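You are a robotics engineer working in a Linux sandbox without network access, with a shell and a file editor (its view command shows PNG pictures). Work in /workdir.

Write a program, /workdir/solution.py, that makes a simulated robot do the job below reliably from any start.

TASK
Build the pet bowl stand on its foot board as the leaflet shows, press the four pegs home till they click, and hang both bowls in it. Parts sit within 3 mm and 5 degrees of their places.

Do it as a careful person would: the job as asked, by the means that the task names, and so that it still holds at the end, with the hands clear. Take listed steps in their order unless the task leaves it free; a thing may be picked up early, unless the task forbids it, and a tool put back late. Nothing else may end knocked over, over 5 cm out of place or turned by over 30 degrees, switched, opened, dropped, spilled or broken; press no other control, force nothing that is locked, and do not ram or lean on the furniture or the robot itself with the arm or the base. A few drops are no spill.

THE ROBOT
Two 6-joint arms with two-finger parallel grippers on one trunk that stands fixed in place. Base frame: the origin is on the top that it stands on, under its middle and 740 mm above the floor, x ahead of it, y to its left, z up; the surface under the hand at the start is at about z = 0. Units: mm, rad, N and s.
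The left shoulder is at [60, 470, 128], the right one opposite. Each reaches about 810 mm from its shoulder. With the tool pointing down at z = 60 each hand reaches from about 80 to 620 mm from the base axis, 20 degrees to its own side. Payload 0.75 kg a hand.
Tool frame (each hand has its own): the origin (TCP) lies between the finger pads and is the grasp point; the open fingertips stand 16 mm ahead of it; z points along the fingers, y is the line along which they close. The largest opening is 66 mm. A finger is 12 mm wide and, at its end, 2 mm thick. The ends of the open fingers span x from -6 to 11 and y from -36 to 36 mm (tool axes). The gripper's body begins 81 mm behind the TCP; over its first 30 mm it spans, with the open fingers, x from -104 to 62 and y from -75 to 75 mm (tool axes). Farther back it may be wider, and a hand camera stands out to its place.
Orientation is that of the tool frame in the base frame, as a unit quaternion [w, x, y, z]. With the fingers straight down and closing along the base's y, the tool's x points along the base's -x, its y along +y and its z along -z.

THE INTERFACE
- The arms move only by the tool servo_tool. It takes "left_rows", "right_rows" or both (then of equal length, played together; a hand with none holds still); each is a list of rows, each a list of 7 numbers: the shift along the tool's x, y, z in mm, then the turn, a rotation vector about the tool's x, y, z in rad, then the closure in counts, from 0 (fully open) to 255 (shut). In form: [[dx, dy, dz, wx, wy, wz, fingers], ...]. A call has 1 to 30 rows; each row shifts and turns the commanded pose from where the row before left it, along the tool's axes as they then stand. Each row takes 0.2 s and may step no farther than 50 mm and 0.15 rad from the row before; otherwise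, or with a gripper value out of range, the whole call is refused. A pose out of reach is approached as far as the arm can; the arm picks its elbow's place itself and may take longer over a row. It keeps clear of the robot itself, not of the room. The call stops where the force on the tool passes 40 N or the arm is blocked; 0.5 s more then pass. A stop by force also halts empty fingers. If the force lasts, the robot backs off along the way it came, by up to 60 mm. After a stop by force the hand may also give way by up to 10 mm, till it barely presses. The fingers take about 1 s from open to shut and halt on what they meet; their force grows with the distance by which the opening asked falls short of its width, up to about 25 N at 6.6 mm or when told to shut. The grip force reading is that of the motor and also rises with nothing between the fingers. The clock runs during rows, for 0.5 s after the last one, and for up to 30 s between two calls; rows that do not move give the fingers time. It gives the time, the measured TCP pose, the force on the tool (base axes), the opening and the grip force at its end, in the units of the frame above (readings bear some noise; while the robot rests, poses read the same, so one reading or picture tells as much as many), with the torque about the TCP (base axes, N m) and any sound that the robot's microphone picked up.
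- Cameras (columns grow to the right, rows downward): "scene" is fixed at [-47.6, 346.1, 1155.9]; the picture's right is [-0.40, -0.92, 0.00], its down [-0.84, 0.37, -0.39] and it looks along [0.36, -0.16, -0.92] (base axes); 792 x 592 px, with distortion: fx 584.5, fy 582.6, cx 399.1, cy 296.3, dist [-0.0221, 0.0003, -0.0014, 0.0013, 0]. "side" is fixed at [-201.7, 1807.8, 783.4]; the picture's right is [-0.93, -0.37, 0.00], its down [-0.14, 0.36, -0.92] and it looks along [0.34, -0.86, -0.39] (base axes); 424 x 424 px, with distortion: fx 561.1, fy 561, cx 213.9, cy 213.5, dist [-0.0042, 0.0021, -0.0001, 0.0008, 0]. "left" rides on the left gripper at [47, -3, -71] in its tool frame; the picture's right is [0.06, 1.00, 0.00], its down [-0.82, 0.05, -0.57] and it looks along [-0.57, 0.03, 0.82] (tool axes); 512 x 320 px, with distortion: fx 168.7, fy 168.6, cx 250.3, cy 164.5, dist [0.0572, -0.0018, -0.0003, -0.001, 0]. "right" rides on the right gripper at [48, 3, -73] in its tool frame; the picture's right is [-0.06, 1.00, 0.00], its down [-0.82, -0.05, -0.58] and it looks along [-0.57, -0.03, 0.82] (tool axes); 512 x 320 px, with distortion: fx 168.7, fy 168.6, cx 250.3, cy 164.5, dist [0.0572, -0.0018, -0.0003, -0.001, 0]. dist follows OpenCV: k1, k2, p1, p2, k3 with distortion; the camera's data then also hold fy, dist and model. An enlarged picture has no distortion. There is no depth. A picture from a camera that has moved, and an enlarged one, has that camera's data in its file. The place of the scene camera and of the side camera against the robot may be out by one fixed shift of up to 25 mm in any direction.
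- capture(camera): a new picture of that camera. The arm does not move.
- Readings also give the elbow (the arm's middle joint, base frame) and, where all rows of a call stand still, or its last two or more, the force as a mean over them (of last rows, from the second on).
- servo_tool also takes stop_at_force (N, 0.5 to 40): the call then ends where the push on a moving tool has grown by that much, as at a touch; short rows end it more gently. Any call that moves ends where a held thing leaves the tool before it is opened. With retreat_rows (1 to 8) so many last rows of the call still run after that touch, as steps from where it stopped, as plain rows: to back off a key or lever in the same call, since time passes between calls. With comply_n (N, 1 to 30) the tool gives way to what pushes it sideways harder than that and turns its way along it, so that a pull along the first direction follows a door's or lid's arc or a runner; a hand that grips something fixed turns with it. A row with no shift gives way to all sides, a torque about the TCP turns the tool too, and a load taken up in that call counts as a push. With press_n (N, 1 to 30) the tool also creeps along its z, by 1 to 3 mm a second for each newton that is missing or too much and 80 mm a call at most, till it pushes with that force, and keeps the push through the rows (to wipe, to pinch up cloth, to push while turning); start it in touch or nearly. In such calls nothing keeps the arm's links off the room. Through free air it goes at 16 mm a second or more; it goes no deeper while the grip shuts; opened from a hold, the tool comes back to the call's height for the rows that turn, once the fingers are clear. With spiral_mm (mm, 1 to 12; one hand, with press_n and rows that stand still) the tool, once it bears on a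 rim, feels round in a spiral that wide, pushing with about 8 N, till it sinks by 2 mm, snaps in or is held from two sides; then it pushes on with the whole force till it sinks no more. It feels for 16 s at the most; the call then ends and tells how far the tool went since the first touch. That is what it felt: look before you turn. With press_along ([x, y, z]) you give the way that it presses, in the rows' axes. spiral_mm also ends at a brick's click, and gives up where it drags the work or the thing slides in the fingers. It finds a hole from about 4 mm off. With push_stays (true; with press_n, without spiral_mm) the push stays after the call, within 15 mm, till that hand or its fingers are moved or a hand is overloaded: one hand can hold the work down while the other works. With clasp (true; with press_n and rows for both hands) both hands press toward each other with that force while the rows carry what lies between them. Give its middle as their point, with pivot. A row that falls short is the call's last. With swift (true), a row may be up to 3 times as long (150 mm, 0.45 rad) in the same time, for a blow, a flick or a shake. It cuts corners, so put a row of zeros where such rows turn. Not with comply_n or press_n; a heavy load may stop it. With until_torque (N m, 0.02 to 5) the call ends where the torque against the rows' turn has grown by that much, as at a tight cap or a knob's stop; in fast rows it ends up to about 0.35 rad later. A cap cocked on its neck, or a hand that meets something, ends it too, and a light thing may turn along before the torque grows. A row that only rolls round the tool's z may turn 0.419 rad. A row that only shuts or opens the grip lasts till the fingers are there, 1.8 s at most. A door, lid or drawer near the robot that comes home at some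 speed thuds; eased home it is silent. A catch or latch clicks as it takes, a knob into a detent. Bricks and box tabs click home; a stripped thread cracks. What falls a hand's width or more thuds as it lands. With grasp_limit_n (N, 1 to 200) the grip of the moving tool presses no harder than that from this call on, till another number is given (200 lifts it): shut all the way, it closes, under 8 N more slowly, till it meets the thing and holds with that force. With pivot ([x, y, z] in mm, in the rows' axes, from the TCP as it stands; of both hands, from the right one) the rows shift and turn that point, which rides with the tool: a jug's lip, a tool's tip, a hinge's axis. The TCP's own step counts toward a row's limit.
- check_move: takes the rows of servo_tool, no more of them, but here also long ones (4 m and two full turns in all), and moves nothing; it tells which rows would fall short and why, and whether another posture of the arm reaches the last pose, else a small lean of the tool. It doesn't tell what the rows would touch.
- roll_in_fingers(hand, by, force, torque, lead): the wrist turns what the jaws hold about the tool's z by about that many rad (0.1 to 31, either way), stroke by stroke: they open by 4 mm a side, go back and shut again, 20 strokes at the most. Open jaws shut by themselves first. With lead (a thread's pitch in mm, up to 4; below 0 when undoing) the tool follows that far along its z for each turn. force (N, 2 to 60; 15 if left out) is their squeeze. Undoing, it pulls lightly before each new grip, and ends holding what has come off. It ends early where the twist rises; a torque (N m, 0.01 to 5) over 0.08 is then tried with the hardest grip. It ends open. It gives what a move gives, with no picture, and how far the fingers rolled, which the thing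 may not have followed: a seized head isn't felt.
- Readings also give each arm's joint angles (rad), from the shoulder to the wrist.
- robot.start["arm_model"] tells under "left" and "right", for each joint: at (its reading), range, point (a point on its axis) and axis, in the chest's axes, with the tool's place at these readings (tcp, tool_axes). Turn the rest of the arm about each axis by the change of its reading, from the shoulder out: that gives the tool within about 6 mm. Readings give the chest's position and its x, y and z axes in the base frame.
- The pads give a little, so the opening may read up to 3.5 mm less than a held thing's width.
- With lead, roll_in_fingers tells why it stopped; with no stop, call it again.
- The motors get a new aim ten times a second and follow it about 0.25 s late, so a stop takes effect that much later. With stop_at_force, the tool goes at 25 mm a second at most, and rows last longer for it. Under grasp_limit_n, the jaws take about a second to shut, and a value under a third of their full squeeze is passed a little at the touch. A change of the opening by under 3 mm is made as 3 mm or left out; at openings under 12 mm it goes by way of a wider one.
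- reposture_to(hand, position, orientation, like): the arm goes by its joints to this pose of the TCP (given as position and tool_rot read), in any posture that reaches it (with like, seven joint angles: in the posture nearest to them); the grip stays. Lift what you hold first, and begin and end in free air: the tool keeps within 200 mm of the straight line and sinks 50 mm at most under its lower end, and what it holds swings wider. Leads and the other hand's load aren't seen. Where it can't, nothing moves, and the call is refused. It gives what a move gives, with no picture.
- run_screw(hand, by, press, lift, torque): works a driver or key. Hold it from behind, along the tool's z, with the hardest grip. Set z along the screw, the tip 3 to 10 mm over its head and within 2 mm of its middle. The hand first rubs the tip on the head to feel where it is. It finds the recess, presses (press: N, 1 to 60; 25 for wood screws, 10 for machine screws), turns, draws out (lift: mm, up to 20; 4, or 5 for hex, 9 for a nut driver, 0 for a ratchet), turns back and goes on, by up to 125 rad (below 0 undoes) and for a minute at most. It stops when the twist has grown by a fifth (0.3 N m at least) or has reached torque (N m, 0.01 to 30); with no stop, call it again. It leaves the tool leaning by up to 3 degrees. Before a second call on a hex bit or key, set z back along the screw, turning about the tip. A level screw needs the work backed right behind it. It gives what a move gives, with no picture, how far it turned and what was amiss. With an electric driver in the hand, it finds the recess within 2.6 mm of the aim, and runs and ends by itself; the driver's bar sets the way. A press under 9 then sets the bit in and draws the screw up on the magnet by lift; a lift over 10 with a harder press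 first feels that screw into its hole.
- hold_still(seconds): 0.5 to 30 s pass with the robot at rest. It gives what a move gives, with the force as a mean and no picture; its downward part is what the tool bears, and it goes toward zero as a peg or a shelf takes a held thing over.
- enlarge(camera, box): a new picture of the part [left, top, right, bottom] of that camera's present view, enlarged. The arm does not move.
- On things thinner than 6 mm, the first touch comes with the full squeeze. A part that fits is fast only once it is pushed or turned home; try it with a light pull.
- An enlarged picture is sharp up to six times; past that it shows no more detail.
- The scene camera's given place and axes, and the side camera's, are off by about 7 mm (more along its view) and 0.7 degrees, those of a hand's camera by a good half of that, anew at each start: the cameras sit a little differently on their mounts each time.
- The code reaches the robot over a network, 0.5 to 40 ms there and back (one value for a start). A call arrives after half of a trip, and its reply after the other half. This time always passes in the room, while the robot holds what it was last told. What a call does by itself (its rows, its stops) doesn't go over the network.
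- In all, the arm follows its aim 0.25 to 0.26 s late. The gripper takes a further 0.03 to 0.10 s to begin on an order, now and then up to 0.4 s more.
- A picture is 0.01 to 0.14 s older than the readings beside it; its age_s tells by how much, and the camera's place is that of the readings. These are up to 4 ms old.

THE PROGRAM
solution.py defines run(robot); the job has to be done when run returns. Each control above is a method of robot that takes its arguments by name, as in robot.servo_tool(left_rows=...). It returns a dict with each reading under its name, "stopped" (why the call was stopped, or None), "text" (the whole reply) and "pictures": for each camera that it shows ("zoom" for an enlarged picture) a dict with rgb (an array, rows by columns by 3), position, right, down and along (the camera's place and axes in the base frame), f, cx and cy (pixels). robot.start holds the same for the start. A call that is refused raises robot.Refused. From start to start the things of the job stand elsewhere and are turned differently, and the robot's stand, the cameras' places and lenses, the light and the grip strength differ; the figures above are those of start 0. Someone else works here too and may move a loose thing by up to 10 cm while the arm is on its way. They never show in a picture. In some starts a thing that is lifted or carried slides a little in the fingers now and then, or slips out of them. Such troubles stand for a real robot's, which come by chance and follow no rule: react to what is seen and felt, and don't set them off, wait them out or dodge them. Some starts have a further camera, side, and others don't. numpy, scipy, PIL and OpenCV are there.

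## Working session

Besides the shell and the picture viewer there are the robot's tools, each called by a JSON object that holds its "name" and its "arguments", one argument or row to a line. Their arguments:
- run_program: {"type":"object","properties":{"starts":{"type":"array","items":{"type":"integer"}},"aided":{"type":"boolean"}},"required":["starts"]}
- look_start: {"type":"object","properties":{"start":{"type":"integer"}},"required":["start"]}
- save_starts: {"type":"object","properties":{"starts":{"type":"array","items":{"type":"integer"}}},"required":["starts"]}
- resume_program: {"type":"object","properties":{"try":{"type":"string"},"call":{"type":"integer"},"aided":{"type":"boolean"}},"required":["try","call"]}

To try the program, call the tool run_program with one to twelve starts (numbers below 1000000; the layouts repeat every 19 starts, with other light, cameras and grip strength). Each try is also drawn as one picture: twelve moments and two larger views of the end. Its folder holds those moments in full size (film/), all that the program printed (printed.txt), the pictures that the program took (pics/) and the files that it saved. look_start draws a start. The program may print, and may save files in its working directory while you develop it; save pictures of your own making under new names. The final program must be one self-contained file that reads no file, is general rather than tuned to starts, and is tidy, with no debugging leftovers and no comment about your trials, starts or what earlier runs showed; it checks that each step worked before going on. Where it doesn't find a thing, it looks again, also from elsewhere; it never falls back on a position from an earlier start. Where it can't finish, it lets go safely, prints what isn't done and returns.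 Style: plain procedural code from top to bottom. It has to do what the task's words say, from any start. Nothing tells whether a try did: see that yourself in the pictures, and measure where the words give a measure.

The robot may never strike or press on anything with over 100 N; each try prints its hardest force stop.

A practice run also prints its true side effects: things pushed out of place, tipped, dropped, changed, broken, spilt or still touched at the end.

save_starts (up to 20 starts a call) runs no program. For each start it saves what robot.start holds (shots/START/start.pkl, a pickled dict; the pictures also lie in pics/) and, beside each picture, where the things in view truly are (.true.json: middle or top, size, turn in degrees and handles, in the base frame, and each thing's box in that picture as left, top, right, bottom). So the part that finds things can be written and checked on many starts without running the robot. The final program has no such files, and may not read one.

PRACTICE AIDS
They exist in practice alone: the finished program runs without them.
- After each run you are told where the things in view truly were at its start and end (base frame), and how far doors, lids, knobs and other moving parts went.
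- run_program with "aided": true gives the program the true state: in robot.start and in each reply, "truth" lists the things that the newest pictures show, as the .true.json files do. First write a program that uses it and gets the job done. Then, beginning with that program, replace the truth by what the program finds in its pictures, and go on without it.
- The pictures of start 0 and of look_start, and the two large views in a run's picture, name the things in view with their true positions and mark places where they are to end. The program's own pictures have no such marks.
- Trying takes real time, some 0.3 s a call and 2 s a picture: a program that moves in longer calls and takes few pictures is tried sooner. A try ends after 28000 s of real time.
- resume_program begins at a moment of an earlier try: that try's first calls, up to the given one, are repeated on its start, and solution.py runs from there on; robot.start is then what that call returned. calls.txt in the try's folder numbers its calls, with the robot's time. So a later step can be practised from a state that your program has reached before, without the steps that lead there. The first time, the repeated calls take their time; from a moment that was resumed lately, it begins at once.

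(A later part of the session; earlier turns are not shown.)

```bash
cd /workdir && wc -l src/*.py && cat build.sh && cat src/a_kin.py src/b_solid.py
```

```text
   157 src/a_kin.py
    70 src/b_solid.py
   133 src/c_fit.py
   226 src/d_loc.py
   103 src/e_parts.py
   152 src/f_find.py
   224 src/g_belief.py
   252 src/h_move.py
   198 src/i_map.py
   326 src/j_plan.py
   645 src/k_skill.py
   103 src/l_run.py
    12 src/tools.py
    75 src/x_dev.py
  2676 total
#!/bin/sh
# ./build.sh            final program
# ./build.sh tmp/m.py   dev program with main(robot) in that file (tmp/dev.py holds the tracing)
cd /workdir
if [ -n "$1" ]; then cat src/[a-w]_*.py src/x_dev.py tmp/dev.py "$1" > solution.py; else cat src/[a-w]_*.py > solution.py; fi
python3 -m py_compile solution.py && rm -rf __pycache__
import functools
import itertools

import cv2
import numpy as np
from scipy.spatial.transform import Rotation

# ---------------------------------------------------------------- poses (mm, 4 x 4 matrices)

EX, EY, EZ = np.eye(3)


def unit(v):
    v = np.asarray(v, float)
    return v / np.linalg.norm(v)


def rot(v):
    return cv2.Rodrigues(np.asarray(v, float))[0]


def rotvec(R):
    return Rotation.from_matrix(R[:3, :3]).as_rotvec()


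def pose(p=(0, 0, 0), R=None):
    T = np.eye(4)
    T[:3, 3] = p
    if R is not None:
        T[:3, :3] = R
    return T


def turned(axis, degrees):
    return pose(R=rot(axis * np.radians(degrees)))


def facing(p, z, y):
    """The pose at p with this z axis, and its y axis as near to y as can be."""
    z = unit(z)
    x = unit(np.cross(y, z))
    return pose(p, np.column_stack([x, np.cross(z, x), z]))


def inv(T):
    return pose(-T[:3, :3].T @ T[:3, 3], T[:3, :3].T)


def apply(T, pts):
    return np.asarray(pts, float) @ T[:3, :3].T + T[:3, 3]


def wrap(a):
    return (a + np.pi) % (2 * np.pi) - np.pi


def twist(x):
    return pose(x[:3], rot(x[3:]))


def untwist(T):
    return np.r_[T[:3, 3], rotvec(T)]


def adjoint(T):
    """Carries a small twist from T's frame to the frame that T is given in."""
    (x, y, z), A = T[:3, 3], np.zeros((6, 6))
    A[:3, :3] = A[3:, 3:] = T[:3, :3]
    A[:3, 3:] = np.array([[0, -z, y], [z, 0, -x], [-y, x, 0]]) @ T[:3, :3]
    return A


def blend(A, B, s):
    return pose(A[:3, 3] + s * (B[:3, 3] - A[:3, 3]), A[:3, :3] @ rot(s * rotvec(inv(A) @ B)))


def gap(A, B):
    """Distance (mm) and angle (degrees) between two poses."""
    c = ((A[:3, :3] * B[:3, :3]).sum() - 1) / 2
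    return np.linalg.norm(A[:3, 3] - B[:3, 3]), np.degrees(np.arccos(min(max(c, -1), 1)))


def doubt(shift, turn):
    """Covariance of a twist from its spread along (mm) and about (degrees) the three axes."""
    return np.diag(np.r_[np.ones(3) * shift, np.radians(np.ones(3) * turn)] ** 2 + 1e-12)


def spread(T, shift, turn, frame=None):
    """The same in T's frame, for a spread given in another frame (by default the base's axes at T)."""
    A = adjoint(inv(T) @ (pose(T[:3, 3]) if frame is None else frame))
    return A @ doubt(shift, turn) @ A.T


# ---------------------------------------------------------------- the arms' kinematics

SHOULDER = {'left': np.array([60., 470, 128]), 'right': np.array([60., -470, 128])}
SIDE = {'left': -1, 'right': 1}
OTHER = {'left': 'right', 'right': 'left'}
UPPER, CRANK, FORE, HAND = 305.9, 0.1959, 300.0, 199.7
Q_MIN = np.array([-3.054, -1.815, 0.035, -3.054, -1.833, -3.054])
Q_MAX = np.array([3.054, 1.222, 3.107, 3.054, 2.199, 3.054])


def link_frames(hand, q):
    """Poses of the upper arm, the forearm, the rolled forearm at the wrist, and the tool."""
    s, R1 = SIDE[hand], rot(EZ * SIDE[hand] * q[0])
    upper = pose(SHOULDER[hand], R1 @ rot(EY * (q[1] + CRANK)))
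    fore = pose(upper[:3, 3] + upper[:3, 2] * UPPER, R1 @ rot(EY * (q[1] + q[2])))
    wrist = pose(fore[:3, 3] + fore[:3, 2] * FORE, fore[:3, :3] @ rot(EZ * s * q[3]))
    R6 = wrist[:3, :3] @ rot(EY * q[4]) @ rot(EZ * s * q[5])
    return upper, fore, wrist, pose(wrist[:3, 3] + R6[:, 2] * HAND, R6)


def fk(hand, q):
    return link_frames(hand, q)[3]


def jacobian(hand, q, point=(0, 0, 0)):
    """How a point of the tool shifts and the tool turns with each joint, in the base's axes."""
    (upper, fore, wrist, tool), s = link_frames(hand, q), SIDE[hand]
    points = np.array([T[:3, 3] for T in (upper, upper, fore, wrist, wrist, wrist)])
    axes = np.array([s * EZ, upper[:3, 1], fore[:3, 1], s * fore[:3, 2], wrist[:3, 1], s * tool[:3, 2]])
    return np.vstack([np.cross(axes, apply(tool, point) - points).T, axes.T])


def ik(hand, T, near=None):
    """Joint angles for a tool pose (elbow up), or None if it is too far."""
    s = SIDE[hand]
    w = T[:3, 3] - T[:3, 2] * HAND - SHOULDER[hand]
    r, d = np.hypot(w[0], w[1]), np.linalg.norm(w)
    if d > UPPER + FORE - 0.01 or d < 20:
        return None
    turn = np.arctan2(w[1], w[0])
    bend = np.arccos((d * d - UPPER ** 2 - FORE ** 2) / (2 * UPPER * FORE))
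    lean = np.arctan2(r, w[2]) - np.arctan2(FORE * np.sin(bend), UPPER + FORE * np.cos(bend))
    M = (rot(EZ * turn) @ rot(EY * (lean + bend))).T @ T[:3, :3]
    a, b, c = np.arctan2(M[1, 2], M[0, 2]), np.arccos(min(max(M[2, 2], -1), 1)), np.arctan2(M[2, 1], -M[2, 0])
    q = np.array([s * turn, lean - CRANK, bend + CRANK, s * a, b, s * c])
    if near is not None:
        if near[4] < 0:
            q[3:] = q[3] + np.pi, -b, q[5] + np.pi
        q[[0, 3, 5]] = (near + wrap(q - near))[[0, 3, 5]]
    return q


def read_pose(reply, hand):
    w, x, y, z = reply[hand + '_tool_rot']
    return pose(reply[hand + '_position'], Rotation.from_quat([x, y, z, w]).as_matrix())


def read_joints(reply, hand):
    """The joint angles of a reply, sharpened by the tool's pose, which is given more finely."""
    q = np.delete(np.array(reply[hand + '_joint angles'], float), 2)
    T, read = fk(hand, q), read_pose(reply, hand)
    weight = np.r_[np.full(6, 1 / 3e-4), np.full(3, 1 / 0.05), np.full(3, 1 / 6e-4)]
    miss = np.r_[np.zeros(6), read[:3, 3] - T[:3, 3], rotvec(read @ inv(T))]
    return q + np.linalg.lstsq(np.vstack([np.eye(6), jacobian(hand, q)]) * weight[:, None], miss * weight, rcond=None)[0]


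# ---------------------------------------------------------------- six-sided solids, for clearance and for lines of sight

def solid(low, high, step=12.0):
    """The solid between two level rectangles (x0, x1, y0, y1, z): its planes, skin points and ball."""
    corners = np.array([[[[r[i], r[2 + j], r[4]] for r in (low, high)] for j in (0, 1)] for i in (0, 1)], float)
    centre, planes = corners.mean((0, 1, 2)), []
    for axis, end in np.ndindex(3, 2):
        face = np.take(corners, end, axis)
        n = unit(np.cross(face[1, 1] - face[0, 0], face[1, 0] - face[0, 1]))
        n *= np.sign(n @ (face[0, 0] - centre))
        planes.append(np.r_[n, -n @ face[0, 0]])
    shares = [np.linspace(0, 1, int(np.linalg.norm(np.diff(corners, axis=k), axis=3).mean() / step) + 2) for k in range(3)]
    grid = np.stack(np.meshgrid(*shares), -1).reshape(-1, 3)
    u, v, w = (np.c_[1 - s, s] for s in grid[(grid % 1 == 0).any(1)].T)
    return dict(planes=np.array(planes), skin=np.einsum('ni,nj,nk,ijkd->nd', u, v, w, corners), centre=centre,
                radius=np.linalg.norm(corners - centre, axis=3).max())


def box(x0, x1, y0, y1, z0, z1, step=12.0):
    return solid((x0, x1, y0, y1, z0), (x0, x1, y0, y1, z1), step)


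def walls_of(bodies, grow=0.0):
    """The planes, in the base frame, of a list of (solid, pose)."""
    return np.array([s['planes'] @ inv(T) for s, T in bodies]).reshape(-1, 6, 4) - [0, 0, 0, grow]


def heights(walls, pts):
    return walls[..., :3] @ np.transpose(pts) + walls[..., 3:]


def clearance(bodies, walls, enough=40.0):
    """The least distance from the bodies to the walls, or enough if it is more than that."""
    centres = [apply(T, s['centre']) for s, T in bodies]
    close = heights(walls, centres).max(1) - [s['radius'] for s, _ in bodies] < enough
    return min([enough] + [heights(walls[near], apply(T, s['skin'])).max(1).min()
                           for (s, T), near in zip(bodies, close.T) if near.any()])


def screened(walls, pts, eye):
    """Which points the walls hide from the eye."""
    if walls is None or not len(walls) or not len(pts):
        return np.zeros(len(pts), bool)
    a, b = heights(walls, pts), heights(walls, [eye])
    t = a / np.where(np.abs(a - b) < 1e-9, 1e-9, a - b)
    enter, leave = np.where(a > 0, t, 0).max(1), np.where(b > 0, t, 1).min(1)
    return ((enter < leave) & ~((a > 0) & (b > 0)).any(1)).any(0)


FINGERS = {s: [solid((a, b, *sorted((s * c, s * d)), z0), (e, f, *sorted((s * g, s * h)), z1), step)
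               for a, b, c, d, z0, e, f, g, h, z1, step in ((-10.3, 13.3, 0, 13.4, -10, -0.7, 9.4, 0, 1.5, 16.3, 4.5),
                                                            (-20, 19.5, 2, 25.5, -36, -10.3, 13.3, 0, 13.4, -10, 9),
                                                            (-26, 30.5, 4, 28, -52, -20, 19.5, 2, 25.5, -36, 12),
                                                            (-26, 30.5, 5, 28, -82, -26, 30.5, 4, 28, -52, 14))] for s in (1, -1)}
PALM = [box(-24, 24, -76, 76, -106, -81, 16), box(-106, -30, -24, 24, -140, -88, 18), box(-36, 30, -34, 34, -225, -106, 22)]
HAND_CAMERA = box(22, 66, -13, 13, -94, -66)
UPPER_ARM, FOREARM = box(-75, 30, -42, 42, -20, 330, 45), box(-32, 32, -34, 34, -25, 290, 32)
PEDESTAL = [(box(-58, 58, -58, 58, -128, 35, 999), np.eye(4)), (box(-220, -60, -70, 70, -128, -60, 999), np.eye(4))] + [
    (box(-r, r, -0.42 * r, 0.42 * r, -128, z, 999), turned(EZ, 45 * k)) for r, z in ((104, -115), (72, -43)) for k in range(4)]
KEEP_OUT = [(box(-112, 112, -22.3, 22.3, -128, -40, 999), turned(EZ, 22.5 * k)) for k in range(8)]
BENCH_TOP, NEXT_BENCH = box(-900, 1500, -1500, 1500, -100, 0, 2000), box(60, 1500, -1500, -660, 0, 260, 2000)
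MAST = [box(-54, 54, -54, 54, 0, 45, 2000), box(-45, 40, -40, 40, 45, 125, 2000), solid((-45, 28, -28, 28, 125), (-400, 28, -28, 28, 900), 2000)]


def hand_bodies(T, width):
    """The hand's solids with its tool at T: the eight of the fingers first, its camera last."""
    sides = {s: T @ pose(EY * s * width / 2) for s in FINGERS}
    return [(f, sides[s]) for s in FINGERS for f in FINGERS[s]] + [(s, T) for s in PALM + [HAND_CAMERA]]
```

```bash
cd /workdir && cat src/c_fit.py src/d_loc.py
```

```text
# ---------------------------------------------------------------- shapes as edge points

def edge_points(a, b, n1, n2, r, step=2.0):
    """Rows of point, direction, the two faces' normals and the rounding, along one edge."""
    a, b = np.asarray(a, float), np.asarray(b, float)
    n = max(1, int(round((np.linalg.norm(b - a) - 2 * abs(r)) / step)))
    d = unit(b - a)
    a, b = a + d * abs(r), b - d * abs(r)
    return [np.r_[a + (b - a) * (i + 0.5) / n, d, n1, n2, r] for i in range(n)]


def ring_points(centre, radius, faces, r=0.0, step=2.0):
    """The same for a level circle; its two faces' normals are given in degrees from straight up toward outward."""
    n = max(16, int(2 * np.pi * radius / step))
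    rows = []
    for a in (np.arange(n) + 0.5) * 2 * np.pi / n:
        e = np.array([np.cos(a), np.sin(a), 0])
        rows.append(np.concatenate([centre + radius * e, np.cross(EZ, e), *[np.cos(f) * EZ + np.sin(f) * e for f in np.radians(faces)], [r]]))
    return rows


def block_shape(solids, cuts=(), bevel=0.3, step=2.0):
    """Edge points and filled cells of boxes (x0, x1, y0, y1, z0, z1) with boxes cut out."""
    every = np.array(list(solids) + list(cuts), float).reshape(-1, 3, 2)
    marks = [np.unique(every[:, k]) for k in range(3)]
    mid = np.stack(np.meshgrid(*[(m[1:] + m[:-1]) / 2 for m in marks], indexing='ij'), -1)
    inside = [((mid > b[:, 0]) & (mid < b[:, 1])).all(-1) for b in every]
    filled = np.any(inside[:len(solids)], 0) & ~np.any(inside[len(solids):] + [np.zeros_like(inside[0])], 0)
    padded, rows, axes = np.pad(filled, 1), [], np.eye(3)
    for k in range(3):
        i, j = (k + 1) % 3, (k + 2) % 3
        grid = padded.transpose(k, i, j)
        for u, v in np.ndindex(len(marks[i]), len(marks[j])):
            four = grid[1:-1, u:u + 2, v:v + 2].reshape(-1, 4)
            code = np.where(four.sum(1) == 1, four.argmax(1), np.where(four.sum(1) == 3, 4 + four.argmin(1), -1))
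            ends = np.r_[0, np.flatnonzero(np.diff(code)) + 1, len(code)]
            for lo, hi in zip(ends, ends[1:]):
                c = code[lo]
                if c >= 0:
                    s = 1 if c < 4 else -1
                    at = marks[i][u] * axes[i] + marks[j][v] * axes[j]
                    rows += edge_points(at + marks[k][lo] * axes[k], at + marks[k][hi] * axes[k],
                                        s * (1 - c % 4 // 2 * 2) * axes[i], s * (1 - c % 2 * 2) * axes[j],
                                        bevel if c < 4 else -1e-3, step)
    boxes = []
    for u, v in np.ndindex(filled.shape[1:]):
        ends = np.flatnonzero(np.diff(np.r_[0, filled[:, u, v], 0]))
        boxes += [[marks[0][[lo, hi]], marks[1][u:u + 2], marks[2][v:v + 2]] for lo, hi in ends.reshape(-1, 2)]
    return dict(edges=np.array(rows), boxes=np.array(boxes), holes=[], rods=[])


def hidden(shape, pts, eye, behind=False):
    """Which points (in the shape's frame) the shape hides from the eye, or lies behind."""
    ray = (eye - pts) * (-3.0 if behind else 1.0)
    ray[np.abs(ray) < 1e-9] = 1e-9
    out = np.zeros(len(pts), bool)
    if len(shape['boxes']):
        t = (shape['boxes'][None] - pts[:, None, :, None]) / ray[:, None, :, None]
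        t0, t1 = np.maximum(t.min(3).max(2), 0), np.minimum(t.max(3).min(2), 1)
        hit = t1 > t0
        for x, y, radius in shape['holes']:
            free = [np.hypot(pts[:, :1] + s * ray[:, :1] - x, pts[:, 1:2] + s * ray[:, 1:2] - y) < radius for s in (t0, t1)]
            hit &= ~(free[0] & free[1])
        out |= hit.any(1)
    for radius, z0, z1 in shape['rods']:
        t = np.sort((np.array([z0, z1]) - pts[:, 2:]) / ray[:, 2:], 1).clip(0, 1)
        near = (-(pts[:, :2] * ray[:, :2]).sum(1) / (ray[:, :2] ** 2).sum(1)).clip(t[:, 0], t[:, 1])
        out |= (t[:, 1] > t[:, 0]) & (np.linalg.norm(pts[:, :2] + near[:, None] * ray[:, :2], axis=1) < radius)
    return out


def visible_edges(shape, eye, up):
    """Point, direction, outward normal, outline flag, level (1 upper, -1 lower) and rounding of the edge points that face the eye."""
    E = shape['edges']
    P, D, N1, N2, r = E[:, :3], E[:, 3:6], E[:, 6:9], E[:, 9:12], E[:, 12:]
    centre = P - r * (N1 + N2)
    ray = eye - centre
    dist = np.linalg.norm(ray, axis=1, keepdims=True)
    ray = ray / dist
    a, b = (ray * N1).sum(1), (ray * N2).sum(1)
    rod = ~N1.any(1)
    outline = rod | ((r[:, 0] >= 0) & (np.minimum(a, b) < 0.03))
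    side = np.cross(D, ray)
    side /= np.linalg.norm(side, axis=1, keepdims=True) + 1e-9
    side *= np.where(rod | ((side * (N1 + N2)).sum(1) > 0), 1, -1)[:, None]
    N = np.where(outline[:, None], side, (N1 + N2) * 0.7071)
    N[rod] += ray[rod] * (r / dist)[rod]
    P = centre + r * N
    keep = (rod | np.where(r[:, 0] >= 0, np.maximum(a, b) > 0.03, np.minimum(a, b) > 0.1))
    keep &= np.abs((D * ray).sum(1)) < 0.995
    keep[keep] = ~hidden(shape, P[keep] + N[keep] * (0.25 + 0.45 * r[keep] * ~rod[keep, None]), eye)
    level = ((N1 + N2) @ up * (r[:, 0] >= 0)).round() * (np.abs(D @ up) < 0.3)
    return P[keep], D[keep], side[keep], outline[keep], level[keep], r[keep, 0]


# ---------------------------------------------------------------- pictures

def as_view(pic):
    R = np.column_stack([pic['right'], pic['down'], pic['along']])
    u, _, vt = np.linalg.svd(R)
    return dict(T=pose(pic['position'], u @ vt), f=np.array([pic['f'], pic.get('fy', pic['f'])]),
                c=np.array([pic['cx'], pic['cy']]), dist=pic.get('dist'),
                rgb=cv2.GaussianBlur(pic['rgb'].astype(np.float32), (0, 0), 0.7))


def pixels(view, pts):
    """Pixels of points given in the camera's frame."""
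    xy = pts[..., :2] / np.maximum(pts[..., 2:], 1e-3)
    if view['dist'] is not None:
        k1, k2, p1, p2 = view['dist'][:4]
        x, y = xy[..., 0].clip(-2.5, 2.5), xy[..., 1].clip(-2.5, 2.5)
        rr = x * x + y * y
        g = 1 + k1 * rr + k2 * rr * rr
        xy = np.stack([x * g + 2 * p1 * x * y + p2 * (rr + 2 * x * x), y * g + p1 * (rr + 2 * y * y) + 2 * p2 * x * y], -1)
    return xy * view['f'] + view['c']


def project(view, pts):
    return pixels(view, apply(inv(view['T']), pts))


def in_picture(view, uv, margin=2):
    h, w = view['rgb'].shape[:2]
    return (uv[..., 0] > margin) & (uv[..., 0] < w - 1 - margin) & (uv[..., 1] > margin) & (uv[..., 1] < h - 1 - margin)


def sample(img, uv):
    uv = np.asarray(uv, np.float32)
    flat = uv.reshape(len(uv), -1, 2)
    out = cv2.remap(img, flat[..., 0], flat[..., 1], cv2.INTER_LINEAR, borderMode=cv2.BORDER_REPLICATE)
    return out.reshape(uv.shape[:-1] + img.shape[2:])


def ramp(x, lo, hi):
    return ((x - lo) / (hi - lo)).clip(0, 1)


def chroma(rgb):
    x = np.log(rgb + 6.0)
    return np.stack([x[..., 0] - x[..., 1], x[..., 1] - x[..., 2]], -1)


def bench_colour(view):
    """The chroma of the bare bench in a picture that shows much of it."""
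    grid = np.stack(np.meshgrid(np.arange(120, 600, 10.), np.arange(-450, 650, 10.), [0.]), -1).reshape(-1, 3)
    seen = apply(inv(view['T']), grid)
    uv = pixels(view, seen)
    rgb = sample(view['rgb'], uv[in_picture(view, uv) & (seen[:, 2] > 50)])
    c, light = chroma(rgb), rgb.mean(1)
    plain = (c[:, 0] < np.percentile(c[:, 0], 40)) & (light > 0.6 * np.median(light))
    return np.median(c[plain], 0)


def material_map(view, material):
    """How much each pixel looks like the material, 0 to 1."""
    if material not in view:
        if 'chroma' not in view:
            view['chroma'] = chroma(view['rgb']) - view['grey']
        a, b, light = view['chroma'][..., 0], view['chroma'][..., 1], view['rgb'].mean(2)
        glare = ramp(light, 190, 240)
        if material == 'pine':
            m = ramp(0.5 * a + b + 0.09 * glare, 0.10, 0.22) * ramp(a - 0.45 * b, 0.21, 0.13)
        elif material == 'board':
            m = ramp(a - 0.3 * b + 0.05 * glare, 0.14, 0.24) * ramp(b - 0.35 * a, -0.02, 0.06)
        elif material == 'beech':
            m = ramp(a + 0.06 * glare, 0.13, 0.20) * ramp(b + 0.06 * glare, 0.12, 0.20) * ramp(a - 0.5 * b + 0.03 * glare, 0.03, 0.09)
        elif material == 'peg':
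            a, b = (cv2.GaussianBlur(c, (0, 0), 1.2) for c in (a, b))
            m = np.maximum(ramp(a, 0.14, 0.30) * ramp(a - 1.2 * b, 0.02, 0.12) * ramp(light, 150, 120), ramp(a - 0.6 * b, 0.10, 0.17) * ramp(light, 70, 50))
        elif material == 'sheen':
            m = np.log(light + 20) - 0.9 * ramp(np.maximum(0.5 * a + b, a), 0.10, 0.28)
        elif material == 'finger':
            ratio = np.log((view['rgb'] + 12) / (view['open'] + 12))
            m = ramp(np.abs(ratio - np.median(ratio[:len(ratio) // 3], (0, 1))).max(2), 0.05, 0.18)
        else:
            m = ramp(b + 0.3 * np.abs(a), 0.0, -0.04) * ramp(light, 60, 90)
        view[material] = m.astype(np.float32)
    return view[material]


def outline_field(view, material):
    """For each of twelve outward directions, the distance to the material's nearest such outline.

    Steel takes on any tint that it mirrors, so its outline is where something light and colourless ends."""
    key = material + ' outline'
    if key not in view:
        m = cv2.GaussianBlur(material_map(view, 'sheen' if material == 'steel' else material), (0, 0), 1.0)
        gx, gy = cv2.Sobel(m, cv2.CV_32F, 1, 0), cv2.Sobel(m, cv2.CV_32F, 0, 1)
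        if material == 'steel':
            rim = cv2.Canny((1000 * gx).astype(np.int16), (1000 * gy).astype(np.int16), 130, 260, L2gradient=True) > 0
        else:
            solid = (m > 0.5).astype(np.uint8)
            rim = (solid > cv2.erode(solid, np.ones((3, 3), np.uint8))) & (np.hypot(gx, gy) > 0.4)
        v, u = np.nonzero(rim)
        angle = np.arctan2(-gy[v, u], -gx[v, u])
        field = np.empty((12,) + m.shape, np.uint8)
        for k in range(12):
            near = np.abs(wrap(angle - k * np.pi / 6)) < 0.42
            img = np.ones(m.shape, np.uint8)
            img[v[near], u[near]] = 0
            field[k] = 2 * cv2.distanceTransform(img, cv2.DIST_L2, 3).clip(0, 127)
        view[key] = field
    return view[key]


def edges_in_view(view, shape, T, walls=None, fine=True):
    """The edge points of a shape that a picture shows, with their pixels and outward normals there.

    A fine fit leaves out a lower edge where the upper one, which shows better, runs close beside it, and blunt inner edges."""
    eye = view['T'][:3, 3]
    P, D, N, outline, level, rounding = visible_edges(shape, apply(inv(T), eye), T[2, :3])
    C = inv(view['T']) @ T
    seen = apply(C, P)
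    uv = pixels(view, seen)
    along = pixels(view, apply(C, P + 0.1 * D)) - uv
    length = np.linalg.norm(along, axis=1) + 1e-9
    normal = along[:, ::-1] * [1, -1] / length[:, None]
    normal *= np.where(((pixels(view, apply(C, P + 0.1 * N)) - uv) * normal).sum(1) < 0, -1, 1)[:, None]
    keep = in_picture(view, uv, 3) & (seen[:, 2] > 25)
    if fine and shape['material'] == 'peg':
        keep &= outline & stands_clear(view, apply(T, P)) & ~(hidden(shape, P + 0.8 * N, apply(inv(T), eye), True) & (P[:, 2] < 10))
    elif fine:
        lower, upper = np.flatnonzero(keep & (level < 0)), np.flatnonzero(keep & (level > 0) & ~outline)
        apart = uv[lower, None] - uv[upper]
        near = np.maximum(7, 3 * view['f'][0] / seen[lower, 2:])
        beside = (np.abs((apart * normal[lower, None]).sum(2)) < near) & (np.abs(D[lower] @ D[upper].T) > 0.9)
        beside &= np.linalg.norm(apart, axis=2) < 1.5 * near + 1.5 * np.abs(P[lower] @ T[2, :3] - (P[upper] @ T[2, :3])[:, None]).T * view['f'][0] / seen[lower, 2:]
        keep[lower[beside.any(1)]], outline[upper[beside.any(0)]] = False, True
        keep &= outline | (rounding < 0.7)
    keep[keep] = ~screened(walls, apply(T, P[keep] + 0.4 * N[keep]), eye)
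    return P[keep], N[keep], outline[keep], uv[keep], normal[keep], length[keep] * 10, level[keep]


def stands_clear(view, pts):
    """Which points have nothing behind them that looks like their own material."""
    eye = view['T'][:3, 3]
    return ~screened(view.get('backdrop'), eye + 4 * (pts - eye), eye)


def outline_points(view, shape, T, walls=None):
    """Some points of a shape's outline: in its frame, their pixels, their outward directions (of twelve) and weights."""
    P, N, outline, uv, normal, *_ = edges_in_view(view, shape, T, walls, False)
    outline[outline] = ~hidden(shape, P[outline] + 1.2 * N[outline], apply(inv(T), view['T'][:3, 3]), True)
    outline[outline] = stands_clear(view, apply(T, P[outline] + 1.2 * N[outline]))
    pick = np.flatnonzero(outline)[np.linspace(0, outline.sum() - 1, min(outline.sum(), 80)).astype(int)]
    bins = np.round(np.arctan2(normal[pick, 1], normal[pick, 0]) * 6 / np.pi).astype(int) % 12
    weight = np.bincount(bins, minlength=12)[bins] ** -0.45
    return P[pick], uv[pick], bins, weight / max(weight.sum(), 1e-9)


def outline_match(view, shape, T):
    """How well a shape's outline lies on its material's, 0 to 1."""
    _, uv, bins, weight = outline_points(view, shape, T)
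    u, v = (uv + 0.5).astype(int).T
    return 1 / (1 + (outline_field(view, shape['material'])[bins, v, u] / 4.0) ** 2) @ weight


def search(view, shape, T, cov, walls=None, count=900):
    """Coarse pose: of many drawn from the prior, the one whose outline best matches the material's."""
    field, rng = outline_field(view, shape['material']), np.random.default_rng(0)
    root, C = np.linalg.cholesky(cov + 1e-12 * np.eye(6)), inv(view['T']) @ T
    mean, scatter, best = np.zeros(6), np.eye(6) * 1.3, 0.0
    for turn in range(6 if count > 400 else 4):
        P, _, bins, weight = outline_points(view, shape, T @ twist(root @ mean), walls)
        if len(P) < 8:
            break
        z = mean + rng.standard_normal((count * (2 if turn == 0 else 1), 6)) @ np.linalg.cholesky(scatter).T
        z[0] = mean
        x = z @ root.T
        moved = P @ (C[:3, :3] @ Rotation.from_rotvec(x[:, 3:]).as_matrix()).transpose(0, 2, 1)
        uv = pixels(view, moved + apply(C, x[:, :3])[:, None])
        reach = max(1.5, 0.3 * np.median(np.linalg.norm(uv - uv[0], axis=2)))
        inside = in_picture(view, uv)
        at = np.where(inside[..., None], uv + 0.5, 0).astype(int)
        score = np.where(inside, 1 / (1 + (field[bins, at[..., 1], at[..., 0]] / (2 * reach)) ** 2), 0.3) @ weight
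        order = np.argsort(0.002 * (z ** 2).sum(1) - score)[:25]
        mean, best = z[order[0]], score[order[0]]
        scatter = (z[order] - mean).T @ (z[order] - mean) / 25 + 1e-5 * np.eye(6)
    return T @ twist(root @ mean), best


def find_edges(view, material, uv, normal, outline, level, reach):
    """Offsets (px) along the normals, and weights, of the three likeliest edges within reach of each point."""
    s = np.arange(-reach.max() - 2.5, reach.max() + 2.51, 0.5)
    at = uv[:, None] + s[None, :, None] * normal[:, None]
    side = normal[:, None, ::-1] * [1, -1]
    rgb = sum(sample(view['rgb'], at + k * side) for k in (-1.2, 0, 1.2)) / 3
    g = np.linalg.norm(rgb[:, 2:] - rgb[:, :-2], axis=2) * 100 / (rgb[:, 1:-1].mean(2) + 30)
    left, mid, right = g[:, 3:-5], g[:, 4:-4], g[:, 5:-3]
    own = sample(material_map(view, 'sheen' if material == 'steel' else material), at)
    inner, outer = own[:, :-10], own[:, 10:]
    if material == 'peg':
        light = np.log(rgb[..., 1] + 10)
        sides = np.maximum(ramp(light[:, 10:] - light[:, :-10], 0.08, 0.4), 0.7 * (inner - outer))
    elif material == 'steel':
        sides = 0.35 + 0.65 * ramp(inner - outer, 0.0, 0.2)
    else:
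        sides = np.where(outline[:, None], inner * (1 - 0.5 * outer), 0.5 * inner * outer)
        sides = np.where(level[:, None] > 0, np.maximum(sides, 0.8 * np.maximum(inner, outer * ~outline[:, None])), sides)
    strength = sides * mid / (mid + 10) * ((mid >= left) & (mid > right) & (mid > 1.5) & (np.abs(s[5:-5]) <= reach[:, None]))
    offset = s[5:-5] + 0.25 * (left - right) / np.minimum(left - 2 * mid + right, -1e-6)
    top = np.argsort(-strength, 1)[:, :3]
    return np.take_along_axis(offset, top, 1), np.take_along_axis(strength, top, 1)


def unsureness(P, N, cov):
    """How far each edge point may be off, across its edge."""
    across = np.c_[N, np.cross(P, N)]
    return np.sqrt(((across @ cov) * across).sum(1))


def refine(view, shape, T, prior, cov, walls=None, slack=(1.5, 1.5)):
    """Fine pose from a picture's edges: the pose, its covariance and the share of outline found.

    At first an edge is sought as far off as the prior allows, within the bounds of the slack."""
    info, post, share = np.linalg.inv(cov + 1e-12 * np.eye(6)), cov, 0.0
    for fade, least in ((1, 0), (0.6, 0), (0.35, 0), (0, 0.3), (0, 0.25)):
        P, N, outline, uv, normal, scale, level = edges_in_view(view, shape, T, walls)
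        if not len(P):
            return T, cov, 0.0
        C = inv(view['T']) @ T
        px, play = view['f'][0] / apply(C, P)[:, 2], least + fade * np.clip(1.2 * unsureness(P, N, cov), *slack)
        tol = np.maximum(play * px, 0.4 + 0.6 * play)
        reach = np.minimum(2.5 * np.maximum(tol, np.median(tol)) + 1, 30).astype(int)
        offset, strength = find_edges(view, shape['material'], uv, normal, outline, level, reach)
        J = np.column_stack([((pixels(view, apply(C, P + 0.01 * e)) - uv) * normal).sum(1) * 100 for e in np.eye(3)])
        J = np.c_[J, np.cross(P, J)]
        noise = np.hypot(0.3, 0.2 * px) * np.sqrt(np.maximum(1, 3 / scale)) * np.where((level < 0) & (apply(T, P)[:, 2] < 5), 2.5, 1)
        due = outline * np.where(stands_clear(view, apply(T, P + N)), 1, 0.3)
        away, x, rows = untwist(inv(prior) @ T), np.zeros(6), np.arange(len(J))
        for _ in range(4):
            miss = offset - (J @ x)[:, None]
            vote = strength / (1 + (miss / tol[:, None]) ** 2) ** 2
            pick = vote.argmax(1)
            w = vote[rows, pick] / noise ** 2
            post = np.linalg.inv(J.T @ (J * w[:, None]) + info)
            x = post @ (J.T @ (w * offset[rows, pick]) - info @ away)
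        T = T @ twist(x)
        good = ((np.abs(miss) < 2 * tol[:, None]) & (strength > 0.12)).any(1)
        share = good @ due / max(due.sum(), 10)
    return T, post, share


def surprise(T, U, cov):
    """The square of how many standard deviations U lies from T."""
    shift = untwist(inv(T) @ U)
    return shift @ np.linalg.solve(cov + 1e-12 * np.eye(6), shift)


def fit_shape(view, shape, T, cov, walls, unsure):
    """The better of two fits: one from a coarse search, where the pose is unsure, and one from the pose as it stands."""
    fits, merit = [], lambda fit: fit[2] - 0.01 * surprise(T, fit[0], cov)
    if unsure > 1.6:
        fits.append(refine(view, shape, search(view, shape, T, cov, walls, 900 if unsure > 6 else 300)[0], T, cov, walls))
    if not fits or (unsure < 6.5 and merit(fits[0]) < 0.88):
        fits.append(refine(view, shape, T, T, cov, walls, (min(1.5, 1.2 * unsure), 4.0)))
    return max(fits, key=merit)
```

```bash
cd /workdir && cat src/e_parts.py src/f_find.py
```

```text
# ---------------------------------------------------------------- the parts (origin in the middle, z up as built)

CORNERS = [(145 * i, 66 * j) for i in (-1, 1) for j in (-1, 1)]
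BOWL_HOLES = [(-70, 0), (70, 0)]
HOLDER_HOLES = [(x, 0) for x in (-66, -22, 22, 66)]


def lying(axis, quarters):
    return rot(axis * quarters * np.pi / 2)


def rail_shape(length, body, height, cuts=()):
    h = height / 2
    return block_shape([(-body / 2, body / 2, -7, 7, -h, h), (-length / 2, length / 2, -4, 4, -h, h)], cuts, 0.9)


def with_rings(shape, rings):
    return dict(shape, edges=np.vstack([shape['edges']] + rings))


def leg_shape():
    shape = block_shape([(-15, 15, -15, 15, -36.7, 53.5), (-8, 8, -8, 8, -53.5, -36.7)],
                        [(7.6, 16, -4.25, 4.25, 25.7, 54), (-4.25, 4.25, 7.6, 16, 25.7, 54)], 0.3, 1.5)
    return with_rings(shape, [ring_points(EZ * 53.5, 4.25, (0, -90))])


def top_shape():
    shape = block_shape([(-170, 170, -85, 85, -7, 7)], bevel=0.6, step=3)
    E = shape['edges']
    holes = [(x, y, 56.5) for x, y in BOWL_HOLES] + [(x, y, 4.75) for x, y in CORNERS]
    shape.update(edges=E[(np.abs(E[:, 0]) < 163) | (np.abs(E[:, 1]) < 78)], holes=holes)
    return with_rings(shape, [ring_points([x, y, 7 * up], r, (90 - 90 * up, -90), 0.2, 3) for x, y, r in holes for up in (1, -1)])


def peg_shape():
    """The peg's gloss mirrors the background along its outline, so it looks a little thinner than it is."""
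    rings = (21, 7, (0, 58)), (19, 8.85, (58, 105)), (9, 8.85, (180, 105)), (-19.6, 3.85, (140, 90)), (-21, 2.8, (180, 140))
    rows = [row for z, radius, faces in rings for row in ring_points(EZ * z, radius, faces, step=1.5)]
    for radius, lo, hi in ((8.85, 9.7, 19), (3.85, -19.3, 8.5)):
        rows += [np.r_[0, 0, z, way * EZ, np.zeros(6), radius] for z in np.arange(lo, hi, 1.3) for way in (1, -1)]
    return dict(edges=np.array(rows), boxes=[], holes=[], rods=[(8.45, 9.2, 18.8), (3.55, -19.6, 9.2)], scale=0.04)


def bowl_shape():
    rim = ring_points(EZ * 20.3, 63.5, (0, 165), step=3) + ring_points(EZ * 20.5, 54.3, (0, -78), step=3)
    return dict(edges=np.array(rim), boxes=[], holes=[], rods=[(48, -20, 18)])


def holder_shape():
    shape = block_shape([(-85, 85, -15, 15, -10, 10)], step=3)
    return with_rings(shape, [ring_points([x, y, 10], 4.4, (0, -90)) for x, y in HOLDER_HOLES])


def board_shape():
    return block_shape([(-170, 170, -85, 85, -12, 12)], [(x - 8.5, x + 8.5, y - 8.5, y + 8.5, -6, 13) for x, y in CORNERS], 0.3, 2.5)


def finger_shape(width):
    """The outline of the two fingers as their hand's camera sees it, in the tool's frame."""
    wires = [((14.2, 13.1, -9.3), (9.4, 1.3, 16.1)), ((9.4, 0, 16.1), (-0.7, 0, 16.3)), ((-0.7, 0, 16.3), (-22.9, 6.3, -45))]
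    rows = []
    for side in (1, -1):
        for wire in np.add(wires, [0, width / 2, 0]) * [1, side, 1]:
            rows += edge_points(*wire[::side], np.zeros(3), np.zeros(3), 0.0, 1.5)[1:-1]
    return dict(edges=np.array(rows), boxes=[], holes=[], rods=[], material='finger', half=(15, 40, 20))


def rail_rests(height):
    return [pose((0, 0, height / 2)), pose((0, 0, 7), lying(EX, 1))]


# rests: the ways it can lie on the bench; twins: turns that look alike from afar; same: turns that change nothing.
HALF_TURNS = [np.eye(3), lying(EZ, 2), lying(EX, 2), lying(EY, 2)]
SHAPES = {
    'board': dict(board_shape(), material='board', count=1, half=(170, 85, 12), rests=[pose((0, 0, 12))]),
    'top': dict(top_shape(), material='pine', count=1, half=(170, 85, 7), rests=[pose((0, 0, 7))]),
    'holder': dict(holder_shape(), material='beech', count=1, half=(85, 15, 10), rests=[pose((0, 0, 10))]),
    'leg': dict(leg_shape(), material='pine', count=4, half=(15, 15, 53.5), rests=[pose((0, 0, 15), lying(EY, 1))],
                twins=[lying(EZ, k) for k in range(4)]),
    'long rail': dict(rail_shape(272.6, 258.6, 28, [(-4.25, 4.25, 2.1, 8, -6, 15)]), material='pine', count=2,
                      half=(136.3, 7, 14), rests=rail_rests(28), twins=HALF_TURNS),
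    'end rail': dict(rail_shape(114.6, 100.6, 28), material='pine', count=2, half=(57.3, 7, 14), rests=rail_rests(28)),
    'cross rail': dict(rail_shape(126.6, 116.6, 20), material='pine', count=1, half=(63.3, 7, 10), rests=rail_rests(20)),
    'peg': dict(peg_shape(), material='peg', count=4, half=(9, 9, 21), rests=[pose((0, 0, 7.3), rot(EY * np.radians(80)))]),
    'bowl': dict(bowl_shape(), material='steel', count=2, half=(63.5, 63.5, 20.5), rests=[pose((0, 0, 20.5))]),
}


def hull_solids(kind):
    x, y, z = SHAPES[kind]['half']
    if kind == 'bowl':
        return [(solid((-47, 47, -21, 21, -z), (-61, 61, -26, 26, z)), turned(EZ, 45 * k)) for k in range(4)]
    if kind == 'peg':
        return [(box(-8.5, 8.5, -8.5, 8.5, 9, z, 6), np.eye(4)), (box(-4, 4, -4, 4, -z, 9, 6), np.eye(4))]
    if kind == 'leg':
        return [(box(-x, x, -y, y, -36.7, z), np.eye(4)), (box(-8, 8, -8, 8, -z, -36.7), np.eye(4))]
    return [(box(-x, x, -y, y, -z, z), np.eye(4))]


HULLS = {kind: hull_solids(kind) for kind in SHAPES}
PEG_HOLES = [box(x - 5.5, x + 5.5, y - 5.5, y + 5.5, 6.5, 7.2) for x, y in CORNERS]


# ---------------------------------------------------------------- finding the parts from above

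BENCH_GRID = np.array(list(itertools.product(range(30, 761, 20), range(-560, 791, 20), [0.0])))


def on_plane(view, uv, z):
    """Where the rays of pixels of an undistorted picture meet a level plane."""
    ray = np.c_[(np.reshape(uv, (-1, 2)) - view['c']) / view['f'], np.ones(np.size(uv) // 2)] @ view['T'][:3, :3].T
    return view['T'][:3, 3] + ray * ((z - view['T'][2, 3]) / ray[:, 2:])


def stitch(tiles):
    """One picture from enlarged ones of the same camera."""
    f = tiles[0]['f']
    corners = np.array([(np.array([[0, 0], t['rgb'].shape[1::-1]]) - t['c']) * f / t['f'] for t in tiles])
    lo, hi = corners[:, 0].min(0), corners[:, 1].max(0)
    size = tuple(int(n) for n in hi - lo)
    rgb, weight = np.zeros(size[::-1] + (3,), np.float32), np.full(size[::-1], 1e-6, np.float32)
    for t in tiles:
        k = f / t['f']
        M = np.c_[np.diag(k), -t['c'] * k - lo]
        w = cv2.distanceTransform(np.pad(np.ones(np.subtract(t['rgb'].shape[:2], 4), np.uint8), 2), cv2.DIST_L1, 3)
        w = cv2.warpAffine(np.minimum(w, 25), M, size)
        rgb += cv2.warpAffine(t['rgb'], M, size) * w[..., None]
        weight += w
    return dict(tiles[0], c=-lo, rgb=rgb / weight[..., None])


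def hull_points(kind, T):
    half = np.array(SHAPES[kind]['half']) + 2
    if kind == 'bowl':
        a = np.linspace(0, 2 * np.pi, 24)
        return apply(T, np.r_[np.c_[np.cos(a), np.sin(a), a * 0 + 1] * half, np.c_[np.cos(a), np.sin(a), a * 0 - 1.4] * half * 0.7])
    return apply(T, np.array(list(itertools.product(np.linspace(-1, 1, 7), (-1, 1), (-1, 1)))) * half)


def paint(mask, view, pts, value):
    """Fills what the hull of the points before the camera covers."""
    ahead = apply(inv(view['T']), pts)
    if (ahead[:, 2] > 20).sum() > 2:
        cv2.fillConvexPoly(mask, cv2.convexHull(pixels(view, ahead[ahead[:, 2] > 20]).round().astype(np.int32)), value)


def edge_support(view, shape, T, walls):
    """How well a picture bears out every edge of a shape, inner ones too."""
    P, N, outline, uv, normal, _, level = edges_in_view(view, shape, T, walls)
    if not len(P):
        return 0.0
    px = view['f'][0] / apply(inv(view['T']) @ T, P)[:, 2]
    offset, strength = find_edges(view, shape['material'], uv, normal, outline, level, (0.7 * px).astype(int) + 2)
    return ((strength * (np.abs(offset) < np.maximum(0.7 * px, 1.0)[:, None])).max(1).clip(0, 0.3) - 0.1).sum()


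def notch_support(view, T, walls):
    """How well a picture bears out a long rail's notch: where that opens, the rail looks unlike the wood on either side."""
    eye, support = view['T'][:3, 3], 0.0
    for normal, spots in ((EZ, [(y, 14) for y in (3.3, 4.5, 5.7)]), (EY, [(7, z) for z in (8, 10, 12)])):
        pts = apply(T, [(x, y, z) for x in (-2, 0, 2, -15, -11, 11, 15) for y, z in spots])
        ray, uv = eye - pts.mean(0), project(view, pts)
        size = 5 * view['f'][0] * (T[:3, :3] @ normal @ ray) / (ray @ ray)
        if size > 2 and in_picture(view, uv).all() and not screened(walls, pts, eye).any():
            tone = np.log(sample(view['rgb'], uv) + 10).reshape(7, 3, 3).mean(1)
            support += min(size, 8) * (min(np.abs(tone[:3].mean(0) - np.median(tone[3:], 0)).max(), 0.5) - 0.17)
    return support


def guesses(view, kind, contour, level):
    """Poses of a part lying on the bench whose outline fits a blob's, with their scores."""
    shape, field = SHAPES[kind], outline_field(view, SHAPES[kind]['material'])
    rim = on_plane(view, contour, 10 + level)
    step = np.roll(rim, -7, 0) - np.roll(rim, 7, 0)
    yaws = np.radians(np.arange(180))
    votes = np.exp(-(wrap(2 * (np.arctan2(step[:, 1], step[:, 0])[:, None] - yaws)) / 0.12) ** 2).sum(0)
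    peaks = (votes >= np.roll(votes, 1)) & (votes > np.roll(votes, -1)) & (votes > 0.35 * votes.max())
    yaws = yaws[peaks][np.argsort(-votes[peaks])[:3]]
    yaws = {'leg': np.r_[yaws, yaws + np.pi], 'peg': np.arange(24) * np.pi / 12, 'bowl': [0.0]}.get(kind, yaws)
    box = cv2.boundingRect(contour)
    pitch = max(2, int(np.sqrt(box[2] * box[3] / 2500)))
    spots = np.stack(np.meshgrid(np.arange(box[0], box[0] + box[2], pitch), np.arange(box[1], box[1] + box[3], pitch)), -1).reshape(-1, 2)
    hull, middle, found = cv2.convexHull(contour), contour[:, 0].mean(0), []
    spots = spots[[cv2.pointPolygonTest(hull, (int(u), int(v)), True) > -pitch for u, v in spots]]
    for rest in shape['rests']:
        for yaw in yaws:
            T = pose(on_plane(view, middle, rest[2, 3] + level)[0], rot(EZ * yaw) @ rest[:3, :3])
            _, uv, bins, weight = outline_points(view, shape, T)
            if len(uv) < 8:
                continue
            at = (spots[:, None] + uv - middle + 0.5).astype(int).clip(0, np.array(field.shape[:0:-1]) - 1)
            score = 1 / (1 + (field[bins, at[..., 1], at[..., 0]] / (3.0 + 1.5 * pitch)) ** 2) @ weight
            T[:3, 3] = on_plane(view, spots[score.argmax()], T[2, 3])[0]
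            found.append((score.max(), kind, rest, T))
    return found


def find_parts(view, kinds, area, level=0.0, loose=0.0):
    """Every part of these kinds (of one material) that a picture from above shows lying at a level, best first."""
    material, found = SHAPES[kinds[0]]['material'], []
    mm = view['T'][2, 3] / view['f'][0]
    least = (1200 if material == 'steel' else 0.8 * min(np.prod(sorted(SHAPES[k]['half'])[::2]) for k in kinds)) / mm ** 2
    mask = cv2.morphologyEx((material_map(view, material) > 0.5).astype(np.uint8) * area, cv2.MORPH_OPEN, np.ones((3, 3), np.uint8))
    for _ in range(40):
        contour = max(cv2.findContours(mask, cv2.RETR_EXTERNAL, cv2.CHAIN_APPROX_NONE)[0], key=cv2.contourArea, default=None)
        if contour is None or cv2.contourArea(contour) < least:
            break
        extent = max(cv2.minAreaRect(contour)[1]) * mm
        tried = [g for k in kinds if 0.7 < extent / max(SHAPES[k]['half']) < 9 for g in guesses(view, k, contour, level)]
        best = None
        for _, kind, rest, T in sorted((g for g in tried if g[0] > 0.35), key=lambda g: -g[0])[:3]:
            shape = SHAPES[kind]
            cov = spread(T, (3, 3, 1), (0.3, 0.3, 6 if kind == 'peg' else 2)) + loose * spread(T, 25, 1, view['T'])
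            U, _, share = refine(view, shape, search(view, shape, T, cov, count=200)[0], T, cov)
            score = outline_match(view, shape, U) + share
            if score > 1.2 and (best is None or score > best['score']):
                best = dict(kind=kind, T=U, seen=inv(view['T']) @ U, rest=pose(EZ * level) @ rest, score=score)
            if score > 1.7:
                break
        before = mask.sum()
        if best is not None:
            paint(mask, view, hull_points(best['kind'], best['T']), 0)
        if before - mask.sum() > 0.5 * least:
            found.append(best)
        else:
            cv2.drawContours(mask, [contour], -1, 0, -1)
    return sorted(found, key=lambda p: -p['score'])


def find_leaflet(view, area):
    """The leaflet as an obstacle, in the camera's frame: it rises from the longest straight front edge of white paper on the bench."""
    xs, ys = np.arange(380, 740, 2.0), np.arange(-450, 750, 4.0)
    uv = project(view, np.stack(np.broadcast_arrays(xs[None], ys[:, None], 0.0), -1))
    rgb, free = sample(view['rgb'], uv), (sample(area, uv) > 0) & in_picture(view, uv)
    light, tint = rgb.min(2), np.abs(chroma(rgb) - view['grey']).max(2)
    step = np.minimum(light[:, 6:-1], light[:, 7:]) / (np.maximum(light[:, :-7], light[:, 2:-5]) + 5)
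    edge = (step > 1.3) & (tint[:, 6:-1] < 0.15) & free[:, 6:-1] & free[:, 2:-5] & (light[:, 6:-1] > 1.15 * np.median(light[free]))
    row, column = np.nonzero(edge & ~np.roll(edge, 1, 1))
    pts, best = np.c_[xs[column] + 11, ys[row]], None
    for slope, x in itertools.product(np.arange(-0.3, 0.3, 0.01), np.arange(380, 760, 3)):
        on = pts[np.abs(pts[:, 0] - x - slope * pts[:, 1]) < 3.5]
        if len(on) > 50:
            counts = np.searchsorted(on[:, 1], on[:, 1] + 440) - np.arange(len(on))
            on = on[counts.argmax():][:counts.max()]
            score = min(len(on), 90) - 0.15 * on[:, 0].mean()
            if len(on) > 50 and (best is None or score > best[0]):
                best = score, on
    if best is None:
        return []
    slope, x = np.polyfit(best[1][:, 1], best[1][:, 0], 1)
    y = (best[1][0, 1] + best[1][-1, 1]) / 2
    foot = pose((x + slope * y, y, 0), rot(-EZ * np.arctan(slope)))
    return [(solid((-4, 180, -213, 213, 0), (135, 180, -213, 213, 262), 2000), inv(view['T']) @ foot)]
```

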